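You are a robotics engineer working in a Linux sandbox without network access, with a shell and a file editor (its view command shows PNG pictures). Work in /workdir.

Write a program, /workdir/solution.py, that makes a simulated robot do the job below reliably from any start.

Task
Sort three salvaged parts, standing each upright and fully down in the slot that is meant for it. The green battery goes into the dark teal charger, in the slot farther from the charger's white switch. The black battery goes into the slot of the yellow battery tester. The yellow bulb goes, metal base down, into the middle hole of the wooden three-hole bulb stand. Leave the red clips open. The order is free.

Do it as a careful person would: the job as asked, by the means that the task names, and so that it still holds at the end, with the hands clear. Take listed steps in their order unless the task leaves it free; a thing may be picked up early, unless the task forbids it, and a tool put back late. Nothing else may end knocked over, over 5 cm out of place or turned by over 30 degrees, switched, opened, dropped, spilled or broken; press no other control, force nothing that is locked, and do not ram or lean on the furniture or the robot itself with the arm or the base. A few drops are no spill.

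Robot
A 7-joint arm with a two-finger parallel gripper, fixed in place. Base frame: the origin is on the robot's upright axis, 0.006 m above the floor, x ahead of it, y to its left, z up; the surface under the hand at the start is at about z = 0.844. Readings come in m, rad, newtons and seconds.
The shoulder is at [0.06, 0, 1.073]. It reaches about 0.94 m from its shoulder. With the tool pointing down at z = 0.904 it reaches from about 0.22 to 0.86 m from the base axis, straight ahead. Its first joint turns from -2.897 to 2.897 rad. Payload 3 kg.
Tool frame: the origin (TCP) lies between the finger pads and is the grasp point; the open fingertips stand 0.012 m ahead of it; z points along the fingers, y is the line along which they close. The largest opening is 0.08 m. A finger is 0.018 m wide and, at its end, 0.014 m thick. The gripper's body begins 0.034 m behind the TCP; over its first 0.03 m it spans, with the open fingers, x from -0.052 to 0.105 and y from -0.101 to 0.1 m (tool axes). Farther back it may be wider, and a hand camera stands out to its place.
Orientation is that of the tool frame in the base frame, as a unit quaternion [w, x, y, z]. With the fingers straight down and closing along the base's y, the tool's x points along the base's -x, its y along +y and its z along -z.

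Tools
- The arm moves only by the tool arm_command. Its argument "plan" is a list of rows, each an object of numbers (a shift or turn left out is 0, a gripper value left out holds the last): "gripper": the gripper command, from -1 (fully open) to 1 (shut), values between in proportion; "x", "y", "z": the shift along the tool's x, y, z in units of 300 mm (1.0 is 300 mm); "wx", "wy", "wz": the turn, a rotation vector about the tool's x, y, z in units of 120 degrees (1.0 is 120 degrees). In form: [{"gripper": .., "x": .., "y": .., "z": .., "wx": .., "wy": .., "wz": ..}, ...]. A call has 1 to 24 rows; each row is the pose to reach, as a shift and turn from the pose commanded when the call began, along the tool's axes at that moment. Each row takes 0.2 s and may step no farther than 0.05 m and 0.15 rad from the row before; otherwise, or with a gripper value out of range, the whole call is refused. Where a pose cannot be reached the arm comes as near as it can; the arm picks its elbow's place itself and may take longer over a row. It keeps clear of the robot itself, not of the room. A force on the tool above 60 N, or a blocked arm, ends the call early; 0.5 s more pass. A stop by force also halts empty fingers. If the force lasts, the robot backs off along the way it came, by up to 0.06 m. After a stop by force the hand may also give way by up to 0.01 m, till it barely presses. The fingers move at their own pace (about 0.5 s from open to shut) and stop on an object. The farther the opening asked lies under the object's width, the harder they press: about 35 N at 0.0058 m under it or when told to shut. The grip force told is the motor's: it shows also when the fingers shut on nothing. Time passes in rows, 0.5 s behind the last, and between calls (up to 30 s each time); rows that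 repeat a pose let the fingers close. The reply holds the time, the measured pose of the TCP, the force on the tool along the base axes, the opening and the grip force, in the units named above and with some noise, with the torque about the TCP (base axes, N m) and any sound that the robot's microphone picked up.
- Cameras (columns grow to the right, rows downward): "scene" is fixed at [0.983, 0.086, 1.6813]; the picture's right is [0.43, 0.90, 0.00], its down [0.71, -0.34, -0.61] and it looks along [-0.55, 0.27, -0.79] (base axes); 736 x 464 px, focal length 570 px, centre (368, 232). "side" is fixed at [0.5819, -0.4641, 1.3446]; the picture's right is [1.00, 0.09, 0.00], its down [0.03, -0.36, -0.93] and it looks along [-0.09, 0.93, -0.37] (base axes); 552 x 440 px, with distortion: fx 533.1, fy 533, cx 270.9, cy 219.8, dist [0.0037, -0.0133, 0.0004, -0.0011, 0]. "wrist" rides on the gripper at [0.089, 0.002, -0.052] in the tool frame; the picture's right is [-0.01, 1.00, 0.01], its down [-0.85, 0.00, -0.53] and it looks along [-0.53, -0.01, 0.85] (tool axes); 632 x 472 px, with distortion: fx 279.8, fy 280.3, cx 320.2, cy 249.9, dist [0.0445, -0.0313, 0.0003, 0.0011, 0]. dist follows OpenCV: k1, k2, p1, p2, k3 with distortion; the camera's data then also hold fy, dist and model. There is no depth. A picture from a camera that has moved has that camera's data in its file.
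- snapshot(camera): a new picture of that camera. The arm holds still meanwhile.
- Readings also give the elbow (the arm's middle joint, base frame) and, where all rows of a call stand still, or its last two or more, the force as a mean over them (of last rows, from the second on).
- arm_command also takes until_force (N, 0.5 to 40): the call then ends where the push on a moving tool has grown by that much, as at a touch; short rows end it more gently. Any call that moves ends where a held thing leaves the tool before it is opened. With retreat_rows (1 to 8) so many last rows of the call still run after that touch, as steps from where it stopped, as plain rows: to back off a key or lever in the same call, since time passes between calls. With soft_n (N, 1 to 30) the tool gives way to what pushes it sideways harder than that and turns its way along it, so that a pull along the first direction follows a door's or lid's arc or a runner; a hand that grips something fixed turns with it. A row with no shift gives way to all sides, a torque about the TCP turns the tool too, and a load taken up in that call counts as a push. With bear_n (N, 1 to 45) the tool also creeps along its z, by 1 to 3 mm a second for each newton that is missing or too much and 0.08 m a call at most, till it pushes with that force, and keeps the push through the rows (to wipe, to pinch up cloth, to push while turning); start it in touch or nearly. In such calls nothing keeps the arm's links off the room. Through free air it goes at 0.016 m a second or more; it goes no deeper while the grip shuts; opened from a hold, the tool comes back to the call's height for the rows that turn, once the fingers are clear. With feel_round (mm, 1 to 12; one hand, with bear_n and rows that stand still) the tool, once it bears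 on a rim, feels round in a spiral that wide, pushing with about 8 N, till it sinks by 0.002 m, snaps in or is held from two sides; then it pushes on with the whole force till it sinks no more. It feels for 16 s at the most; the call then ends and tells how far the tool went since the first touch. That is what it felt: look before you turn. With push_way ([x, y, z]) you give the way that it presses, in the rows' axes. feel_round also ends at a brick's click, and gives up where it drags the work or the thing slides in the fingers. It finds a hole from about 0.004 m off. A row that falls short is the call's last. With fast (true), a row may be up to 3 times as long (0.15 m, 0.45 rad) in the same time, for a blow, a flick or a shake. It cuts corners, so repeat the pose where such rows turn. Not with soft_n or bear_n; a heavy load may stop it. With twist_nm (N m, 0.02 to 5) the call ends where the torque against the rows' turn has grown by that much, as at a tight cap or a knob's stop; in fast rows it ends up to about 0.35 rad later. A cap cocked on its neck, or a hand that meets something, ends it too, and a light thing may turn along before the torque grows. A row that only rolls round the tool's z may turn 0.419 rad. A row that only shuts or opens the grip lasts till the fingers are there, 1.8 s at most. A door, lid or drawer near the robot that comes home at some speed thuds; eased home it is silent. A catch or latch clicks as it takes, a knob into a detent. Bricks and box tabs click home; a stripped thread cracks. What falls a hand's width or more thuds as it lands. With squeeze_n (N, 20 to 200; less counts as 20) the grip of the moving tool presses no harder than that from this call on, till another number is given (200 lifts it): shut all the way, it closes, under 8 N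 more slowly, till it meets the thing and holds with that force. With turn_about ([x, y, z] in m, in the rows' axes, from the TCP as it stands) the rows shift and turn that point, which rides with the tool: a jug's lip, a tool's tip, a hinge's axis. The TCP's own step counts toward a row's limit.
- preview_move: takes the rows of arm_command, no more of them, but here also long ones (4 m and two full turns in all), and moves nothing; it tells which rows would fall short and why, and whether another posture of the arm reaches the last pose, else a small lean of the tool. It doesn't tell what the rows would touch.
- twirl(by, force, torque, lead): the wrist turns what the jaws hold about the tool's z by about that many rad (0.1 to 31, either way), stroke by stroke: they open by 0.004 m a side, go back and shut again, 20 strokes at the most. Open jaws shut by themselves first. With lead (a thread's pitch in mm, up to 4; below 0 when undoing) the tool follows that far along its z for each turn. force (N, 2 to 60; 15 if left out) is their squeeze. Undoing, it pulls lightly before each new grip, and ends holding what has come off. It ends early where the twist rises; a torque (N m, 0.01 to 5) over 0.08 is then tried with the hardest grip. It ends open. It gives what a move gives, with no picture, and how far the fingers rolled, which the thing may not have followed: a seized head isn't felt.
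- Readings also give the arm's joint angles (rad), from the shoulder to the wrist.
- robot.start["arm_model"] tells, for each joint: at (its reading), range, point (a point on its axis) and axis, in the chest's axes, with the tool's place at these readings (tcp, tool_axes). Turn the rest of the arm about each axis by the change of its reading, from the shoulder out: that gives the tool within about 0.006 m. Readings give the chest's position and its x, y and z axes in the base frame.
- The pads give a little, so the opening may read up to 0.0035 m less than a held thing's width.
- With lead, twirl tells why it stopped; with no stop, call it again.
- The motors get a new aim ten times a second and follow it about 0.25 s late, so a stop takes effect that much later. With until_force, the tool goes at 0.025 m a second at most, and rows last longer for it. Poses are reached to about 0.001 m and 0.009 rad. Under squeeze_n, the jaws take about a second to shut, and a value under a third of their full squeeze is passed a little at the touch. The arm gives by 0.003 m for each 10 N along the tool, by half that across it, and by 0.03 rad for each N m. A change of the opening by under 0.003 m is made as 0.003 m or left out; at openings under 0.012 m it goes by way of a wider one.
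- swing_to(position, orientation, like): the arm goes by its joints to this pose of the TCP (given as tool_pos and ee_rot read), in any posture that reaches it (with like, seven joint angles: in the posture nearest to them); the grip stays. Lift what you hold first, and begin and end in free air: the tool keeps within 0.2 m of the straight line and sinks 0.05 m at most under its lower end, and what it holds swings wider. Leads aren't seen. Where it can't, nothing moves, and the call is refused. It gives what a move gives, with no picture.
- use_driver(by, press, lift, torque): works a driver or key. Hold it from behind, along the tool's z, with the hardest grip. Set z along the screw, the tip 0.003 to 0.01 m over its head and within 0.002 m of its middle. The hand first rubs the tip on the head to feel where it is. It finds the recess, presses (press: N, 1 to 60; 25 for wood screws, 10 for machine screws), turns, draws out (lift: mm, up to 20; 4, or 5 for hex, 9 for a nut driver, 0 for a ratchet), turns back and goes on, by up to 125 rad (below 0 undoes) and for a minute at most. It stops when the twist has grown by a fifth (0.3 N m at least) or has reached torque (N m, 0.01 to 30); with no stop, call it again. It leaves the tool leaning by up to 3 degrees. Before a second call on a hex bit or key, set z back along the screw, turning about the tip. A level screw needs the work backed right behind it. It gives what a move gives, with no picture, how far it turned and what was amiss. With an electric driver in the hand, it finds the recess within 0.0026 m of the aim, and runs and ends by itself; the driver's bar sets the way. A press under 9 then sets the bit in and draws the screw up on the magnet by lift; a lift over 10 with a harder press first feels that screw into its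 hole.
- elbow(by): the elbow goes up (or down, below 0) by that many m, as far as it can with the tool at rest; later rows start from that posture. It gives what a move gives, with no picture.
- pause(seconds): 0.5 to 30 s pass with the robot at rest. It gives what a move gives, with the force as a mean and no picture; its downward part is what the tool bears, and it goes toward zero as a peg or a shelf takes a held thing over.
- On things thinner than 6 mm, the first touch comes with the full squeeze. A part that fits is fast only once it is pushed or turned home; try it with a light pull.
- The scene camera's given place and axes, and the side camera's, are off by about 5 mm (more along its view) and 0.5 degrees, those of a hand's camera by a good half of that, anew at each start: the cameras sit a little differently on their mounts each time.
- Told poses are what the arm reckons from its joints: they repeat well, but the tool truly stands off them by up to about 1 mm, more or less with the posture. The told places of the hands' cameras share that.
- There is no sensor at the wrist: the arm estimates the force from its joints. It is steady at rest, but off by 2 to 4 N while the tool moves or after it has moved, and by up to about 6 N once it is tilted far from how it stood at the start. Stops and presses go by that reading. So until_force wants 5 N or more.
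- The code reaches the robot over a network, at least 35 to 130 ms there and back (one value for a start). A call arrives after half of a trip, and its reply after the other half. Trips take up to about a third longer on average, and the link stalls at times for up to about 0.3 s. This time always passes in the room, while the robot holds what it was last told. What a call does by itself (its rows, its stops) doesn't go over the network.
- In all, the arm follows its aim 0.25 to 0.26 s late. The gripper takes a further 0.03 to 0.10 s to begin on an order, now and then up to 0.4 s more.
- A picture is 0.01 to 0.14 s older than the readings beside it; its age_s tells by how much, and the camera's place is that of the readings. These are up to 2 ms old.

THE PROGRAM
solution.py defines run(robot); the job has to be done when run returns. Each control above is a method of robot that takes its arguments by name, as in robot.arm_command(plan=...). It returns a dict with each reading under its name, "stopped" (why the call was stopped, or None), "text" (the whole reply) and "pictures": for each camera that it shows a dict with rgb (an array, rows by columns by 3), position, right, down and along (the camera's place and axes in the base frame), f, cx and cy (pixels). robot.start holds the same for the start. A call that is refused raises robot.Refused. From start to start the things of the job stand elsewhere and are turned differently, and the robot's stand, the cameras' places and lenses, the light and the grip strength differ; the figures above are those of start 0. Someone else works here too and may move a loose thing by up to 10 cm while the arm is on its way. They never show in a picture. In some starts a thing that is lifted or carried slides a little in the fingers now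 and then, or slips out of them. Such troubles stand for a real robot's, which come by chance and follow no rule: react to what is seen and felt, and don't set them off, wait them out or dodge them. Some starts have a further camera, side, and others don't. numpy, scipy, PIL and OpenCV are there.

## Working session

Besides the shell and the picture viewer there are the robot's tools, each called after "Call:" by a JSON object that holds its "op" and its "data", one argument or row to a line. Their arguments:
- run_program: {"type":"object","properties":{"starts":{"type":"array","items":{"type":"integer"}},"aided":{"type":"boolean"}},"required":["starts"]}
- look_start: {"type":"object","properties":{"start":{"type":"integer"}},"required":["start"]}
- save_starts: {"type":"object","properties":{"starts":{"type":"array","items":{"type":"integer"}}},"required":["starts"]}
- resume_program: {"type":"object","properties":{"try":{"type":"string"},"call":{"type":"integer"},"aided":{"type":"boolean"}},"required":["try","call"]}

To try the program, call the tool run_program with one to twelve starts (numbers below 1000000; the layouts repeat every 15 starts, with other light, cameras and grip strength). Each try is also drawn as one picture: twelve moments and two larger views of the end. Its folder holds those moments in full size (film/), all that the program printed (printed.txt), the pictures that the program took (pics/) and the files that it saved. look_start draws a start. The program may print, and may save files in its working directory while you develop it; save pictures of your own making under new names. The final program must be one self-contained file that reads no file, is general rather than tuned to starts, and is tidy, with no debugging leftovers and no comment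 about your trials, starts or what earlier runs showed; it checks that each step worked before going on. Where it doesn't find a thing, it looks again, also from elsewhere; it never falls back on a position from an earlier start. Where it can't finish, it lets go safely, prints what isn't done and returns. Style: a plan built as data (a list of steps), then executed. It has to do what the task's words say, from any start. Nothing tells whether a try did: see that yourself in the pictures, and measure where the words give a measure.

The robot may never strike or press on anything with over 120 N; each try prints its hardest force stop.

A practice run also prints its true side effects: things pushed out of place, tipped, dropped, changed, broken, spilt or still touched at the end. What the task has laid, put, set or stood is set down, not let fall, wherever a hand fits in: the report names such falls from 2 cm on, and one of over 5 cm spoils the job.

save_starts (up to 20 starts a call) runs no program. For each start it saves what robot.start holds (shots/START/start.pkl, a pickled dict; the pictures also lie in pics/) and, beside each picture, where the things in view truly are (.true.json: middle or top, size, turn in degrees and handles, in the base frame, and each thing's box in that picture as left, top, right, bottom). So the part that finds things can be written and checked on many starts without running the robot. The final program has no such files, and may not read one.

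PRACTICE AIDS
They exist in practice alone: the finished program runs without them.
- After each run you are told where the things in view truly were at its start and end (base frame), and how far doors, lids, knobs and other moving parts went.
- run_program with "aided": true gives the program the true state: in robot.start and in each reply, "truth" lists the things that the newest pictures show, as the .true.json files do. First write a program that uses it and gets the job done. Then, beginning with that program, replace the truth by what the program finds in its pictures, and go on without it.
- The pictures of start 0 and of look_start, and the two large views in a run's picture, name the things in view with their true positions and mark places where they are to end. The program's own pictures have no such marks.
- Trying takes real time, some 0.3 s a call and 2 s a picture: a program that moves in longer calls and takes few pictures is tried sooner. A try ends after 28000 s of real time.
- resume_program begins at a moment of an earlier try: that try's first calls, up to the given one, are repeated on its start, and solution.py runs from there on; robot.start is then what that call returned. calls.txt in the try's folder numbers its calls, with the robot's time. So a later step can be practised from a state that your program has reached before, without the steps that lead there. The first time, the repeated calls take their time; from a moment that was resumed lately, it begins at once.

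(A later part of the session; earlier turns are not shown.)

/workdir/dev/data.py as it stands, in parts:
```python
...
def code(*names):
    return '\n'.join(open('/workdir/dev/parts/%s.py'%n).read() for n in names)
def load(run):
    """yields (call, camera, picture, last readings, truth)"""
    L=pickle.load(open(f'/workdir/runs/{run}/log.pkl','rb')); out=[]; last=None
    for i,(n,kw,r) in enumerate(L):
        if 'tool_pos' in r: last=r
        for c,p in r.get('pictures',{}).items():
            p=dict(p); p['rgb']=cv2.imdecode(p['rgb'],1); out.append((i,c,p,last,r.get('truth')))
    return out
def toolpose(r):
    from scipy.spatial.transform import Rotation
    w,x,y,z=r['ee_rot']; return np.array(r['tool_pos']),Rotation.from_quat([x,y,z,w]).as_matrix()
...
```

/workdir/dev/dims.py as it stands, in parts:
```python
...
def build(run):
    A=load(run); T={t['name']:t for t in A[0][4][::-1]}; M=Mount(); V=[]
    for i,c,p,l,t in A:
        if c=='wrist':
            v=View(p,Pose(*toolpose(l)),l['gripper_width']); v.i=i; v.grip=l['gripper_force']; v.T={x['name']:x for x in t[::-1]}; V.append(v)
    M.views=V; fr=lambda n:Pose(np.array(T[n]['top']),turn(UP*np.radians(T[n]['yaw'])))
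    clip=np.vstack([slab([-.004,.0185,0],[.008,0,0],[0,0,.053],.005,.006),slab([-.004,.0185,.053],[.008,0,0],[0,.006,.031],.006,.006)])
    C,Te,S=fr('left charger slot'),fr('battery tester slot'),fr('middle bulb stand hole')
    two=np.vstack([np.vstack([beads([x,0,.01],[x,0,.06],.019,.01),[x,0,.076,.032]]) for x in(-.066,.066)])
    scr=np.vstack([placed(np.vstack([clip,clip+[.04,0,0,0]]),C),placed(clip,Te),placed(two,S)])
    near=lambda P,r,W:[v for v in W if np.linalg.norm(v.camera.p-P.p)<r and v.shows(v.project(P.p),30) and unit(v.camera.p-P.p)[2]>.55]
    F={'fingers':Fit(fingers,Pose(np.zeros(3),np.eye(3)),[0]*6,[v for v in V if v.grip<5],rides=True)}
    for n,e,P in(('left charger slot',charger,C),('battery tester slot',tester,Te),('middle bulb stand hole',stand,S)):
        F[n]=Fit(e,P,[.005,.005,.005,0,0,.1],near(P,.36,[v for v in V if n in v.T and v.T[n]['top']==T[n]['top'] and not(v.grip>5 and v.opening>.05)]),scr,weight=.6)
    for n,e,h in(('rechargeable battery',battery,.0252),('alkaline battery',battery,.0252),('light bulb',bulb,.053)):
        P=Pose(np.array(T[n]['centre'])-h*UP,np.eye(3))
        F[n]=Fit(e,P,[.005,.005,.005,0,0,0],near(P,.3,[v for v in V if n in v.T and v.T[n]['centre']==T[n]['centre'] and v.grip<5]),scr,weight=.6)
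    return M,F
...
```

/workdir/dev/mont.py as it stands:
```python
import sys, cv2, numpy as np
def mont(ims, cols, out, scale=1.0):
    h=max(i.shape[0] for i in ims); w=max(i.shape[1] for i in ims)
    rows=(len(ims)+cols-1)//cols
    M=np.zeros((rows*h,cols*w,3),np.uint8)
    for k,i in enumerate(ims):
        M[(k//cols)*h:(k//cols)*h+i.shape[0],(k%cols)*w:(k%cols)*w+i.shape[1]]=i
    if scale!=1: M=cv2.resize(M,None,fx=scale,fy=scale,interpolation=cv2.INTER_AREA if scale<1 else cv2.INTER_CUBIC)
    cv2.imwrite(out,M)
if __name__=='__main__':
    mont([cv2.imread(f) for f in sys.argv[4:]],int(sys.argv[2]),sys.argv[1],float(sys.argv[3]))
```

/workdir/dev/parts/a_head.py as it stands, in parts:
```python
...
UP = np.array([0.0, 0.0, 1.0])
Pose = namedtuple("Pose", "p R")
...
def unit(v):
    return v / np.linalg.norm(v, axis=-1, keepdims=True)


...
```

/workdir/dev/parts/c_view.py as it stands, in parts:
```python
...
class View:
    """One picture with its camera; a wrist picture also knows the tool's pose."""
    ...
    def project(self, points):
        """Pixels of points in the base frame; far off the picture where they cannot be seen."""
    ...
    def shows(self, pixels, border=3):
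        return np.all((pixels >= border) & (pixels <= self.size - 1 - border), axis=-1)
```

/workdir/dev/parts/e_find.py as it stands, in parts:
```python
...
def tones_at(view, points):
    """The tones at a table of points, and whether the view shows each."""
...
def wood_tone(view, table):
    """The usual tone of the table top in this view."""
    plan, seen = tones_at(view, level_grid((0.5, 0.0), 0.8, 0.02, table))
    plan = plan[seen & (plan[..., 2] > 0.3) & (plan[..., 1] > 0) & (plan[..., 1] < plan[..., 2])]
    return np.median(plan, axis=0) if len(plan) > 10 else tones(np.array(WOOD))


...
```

View /workdir/dev/m1.png

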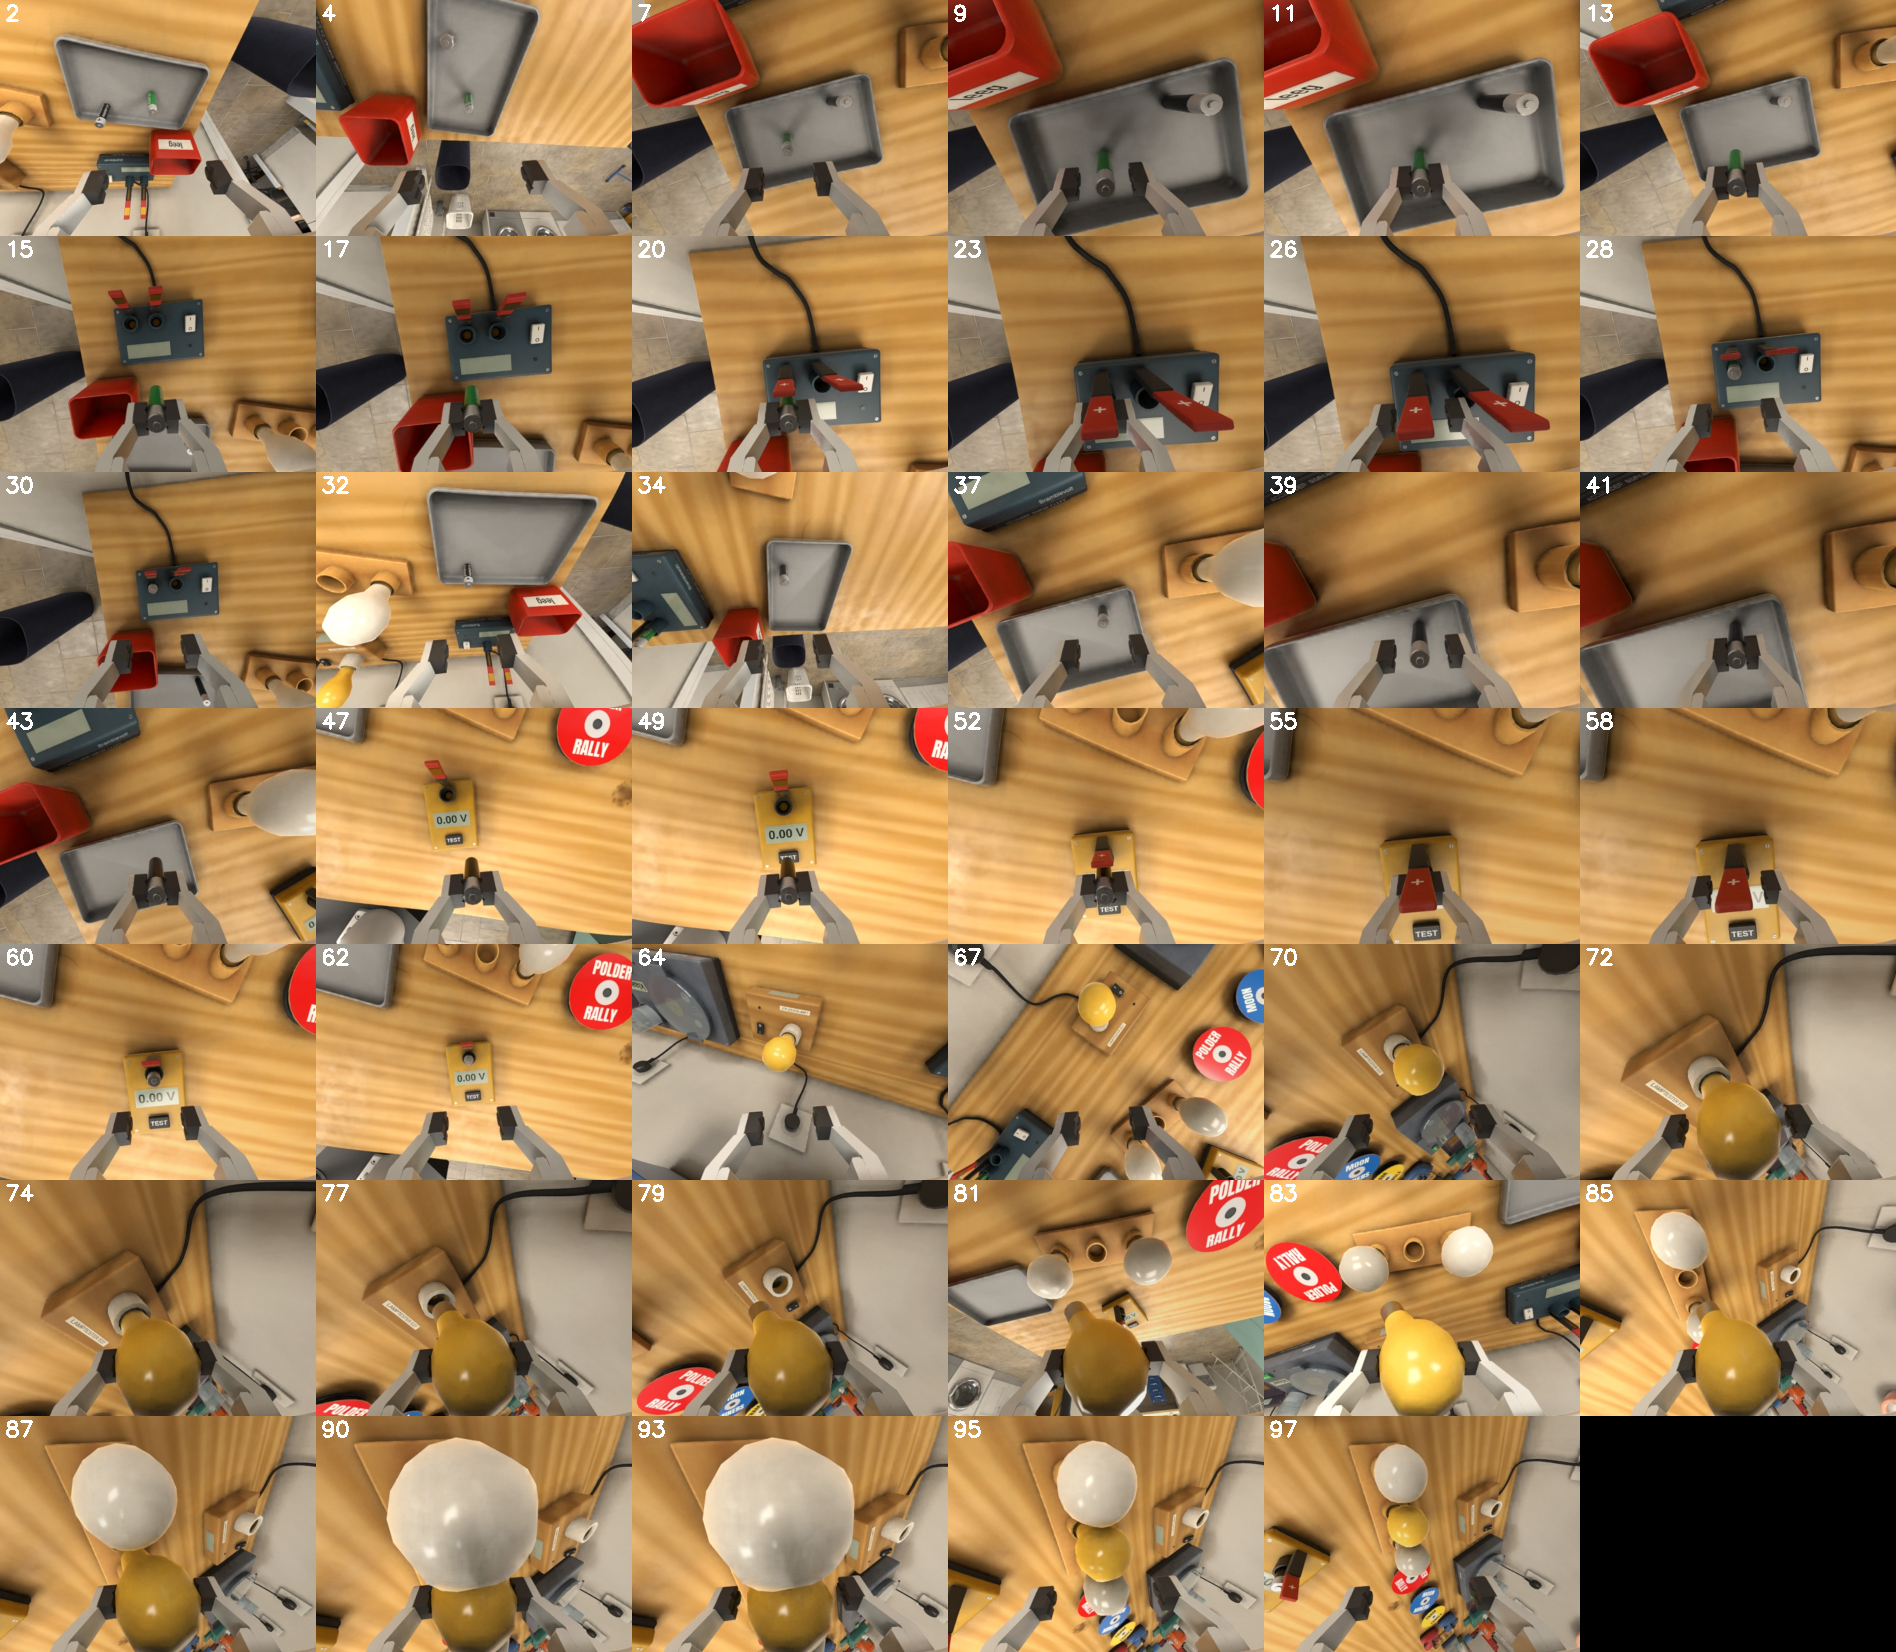

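```bash
cd /workdir/dev; cat > t6.py <<'E'
from data import *
GLOBE_RADIUS=.03
exec(code('a_head','b_arm','c_view','d_edges','e_find'))
ims=[]
for s in (1,2,3,4,6,7,8,11):
    A=[a for a in load(f'006_start{s}') if a[1]=='wrist']; n=0; ly=0
    for i,c,p,l,T in A[1:]:
        v=View(p,Pose(*toolpose(l)),l['gripper_width'])
        for t in T:
            if t['name'] in('rechargeable battery','alkaline battery') and (i<5 or t['tilt']>60 and ly<2):
                u=v.project(np.array(t['centre'])); d=np.linalg.norm(t['centre']-v.camera.p)
                if not v.shows(u,20): continue
                ly+=t['tilt']>60
                w=int(v.focal[0]*.085/d); im=cv2.resize(cv2.getRectSubPix(v.rgb,(w,w),tuple(u))[...,::-1],(180,180),interpolation=cv2.INTER_CUBIC)
                cv2.putText(im,f'{s} {i} {d:.2f}',(2,12),0,.45,(0,255,255),1); ims.append(im)
                if t['tilt']<5 and i==2:
                    X=np.array(t['centre'])+np.array([-.018,-.008,.002,.018,.024])[:,None]*UP; side=unit(np.cross(UP,X[0]-v.camera.p))
                    print(s,t['name'][:3],*tones_at(v,np.vstack([X,X[1]+.012*side])[None])[0][0].round(1),wood_tone(v,.85))
mont(ims,9,'m1.png')
E
python3 t6.py
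```

```text
1 rec [ 4.5 -0.6  0.2] [ 4.5 -0.6  0.2] [5.2 0.  0.1] [5.2 0.  0.1] [5.  0.1 0.1] [4.8 0.  0.1] [5.04 0.25 0.57]
1 alk [3.8 0.  0.1] [3.8 0.  0.1] [5.1 0.  0. ] [5.  0.1 0.1] [5.  0.1 0.1] [4.9 0.  0.1] [5.04 0.25 0.57]
2 rec [ 4.3 -0.4  0.2] [ 4.5 -0.4  0.2] [ 4.5 -0.5  0.2] [5.2 0.1 0. ] [5.  0.1 0.1] [4.8 0.1 0. ] [5.09 0.31 0.58]
2 alk [3.9 0.1 0. ] [3.9 0.1 0. ] [3.8 0.1 0.1] [5.2 0.1 0.1] [4.9 0.1 0.1] [4.7 0.1 0.1] [5.09 0.31 0.58]
3 rec [ 4.8 -0.3  0.1] [ 5.  -0.2  0.1] [ 4.9 -0.3  0.1] [5.2 0.  0. ] [4.9 0.  0. ] [ 4.7  0.  -0. ] [5.12 0.25 0.56]
3 alk [ 3.9 -0.  -0.1] [ 3.9 -0.  -0.1] [ 3.9 -0.  -0.1] [5.3 0.  0. ] [ 5.3 -0.  -0. ] [4.6 0.  0. ] [5.12 0.25 0.56]
4 rec [ 4.3 -0.7  0.2] [ 4.3 -0.7  0.2] [ 5. -0.  0.] [4.9 0.  0. ] [5.  0.  0.1] [ 4.6 -0.   0. ] [4.98 0.22 0.47]
4 alk [ 3.7 -0.  -0. ] [ 3.6 -0.  -0. ] [4.9 0.  0. ] [4.5 0.1 0. ] [4.7 0.  0.1] [ 4.7 -0.  -0. ] [4.98 0.22 0.47]
6 rec [ 4.5 -0.6  0.2] [ 4.5 -0.6  0.2] [ 4.6 -0.7  0.2] [ 5.4 -0.  -0. ] [ 5.2 -0.   0. ] [ 4.8 -0.  -0. ] [5.06 0.2  0.54]
6 alk [ 3.7 -0.  -0. ] [ 3.6 -0.  -0.1] [ 3.6  0.  -0. ] [ 5.1 -0.   0. ] [ 5.3 -0.   0. ] [ 4.8 -0.   0. ] [5.06 0.2  0.54]
7 rec [ 4.3 -0.5  0.2] [ 4.3 -0.5  0.2] [ 4.2 -0.5  0.2] [ 4.8 -0.   0. ] [ 4.8 -0.   0.1] [ 3.9 -0.3  0.1] [4.97 0.21 0.45]
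8 rec [ 4.1 -0.2  0.1] [ 4.6 -0.2  0.2] [ 4.8 -0.1  0.2] [4.7 0.1 0.1] [4.7 0.1 0. ] [4.6 0.  0. ] [4.9  0.24 0.56]
8 alk [3.5 0.1 0.1] [3.4 0.1 0. ] [3.5 0.1 0.1] [5.  0.1 0. ] [4.6 0.1 0.1] [4.7 0.  0. ] [4.9  0.24 0.56]
11 rec [ 4.8 -0.2  0.1] [ 5.  -0.2  0.1] [ 5.  -0.1  0.1] [4.8 0.1 0.1] [4.9 0.1 0.1] [4.7 0.  0. ] [4.92 0.24 0.54]
11 alk [3.6 0.  0. ] [3.6 0.  0. ] [3.9 0.1 0. ] [4.4 0.  0. ] [4.7 0.  0.1] [4.6 0.  0. ] [4.92 0.24 0.54]
```

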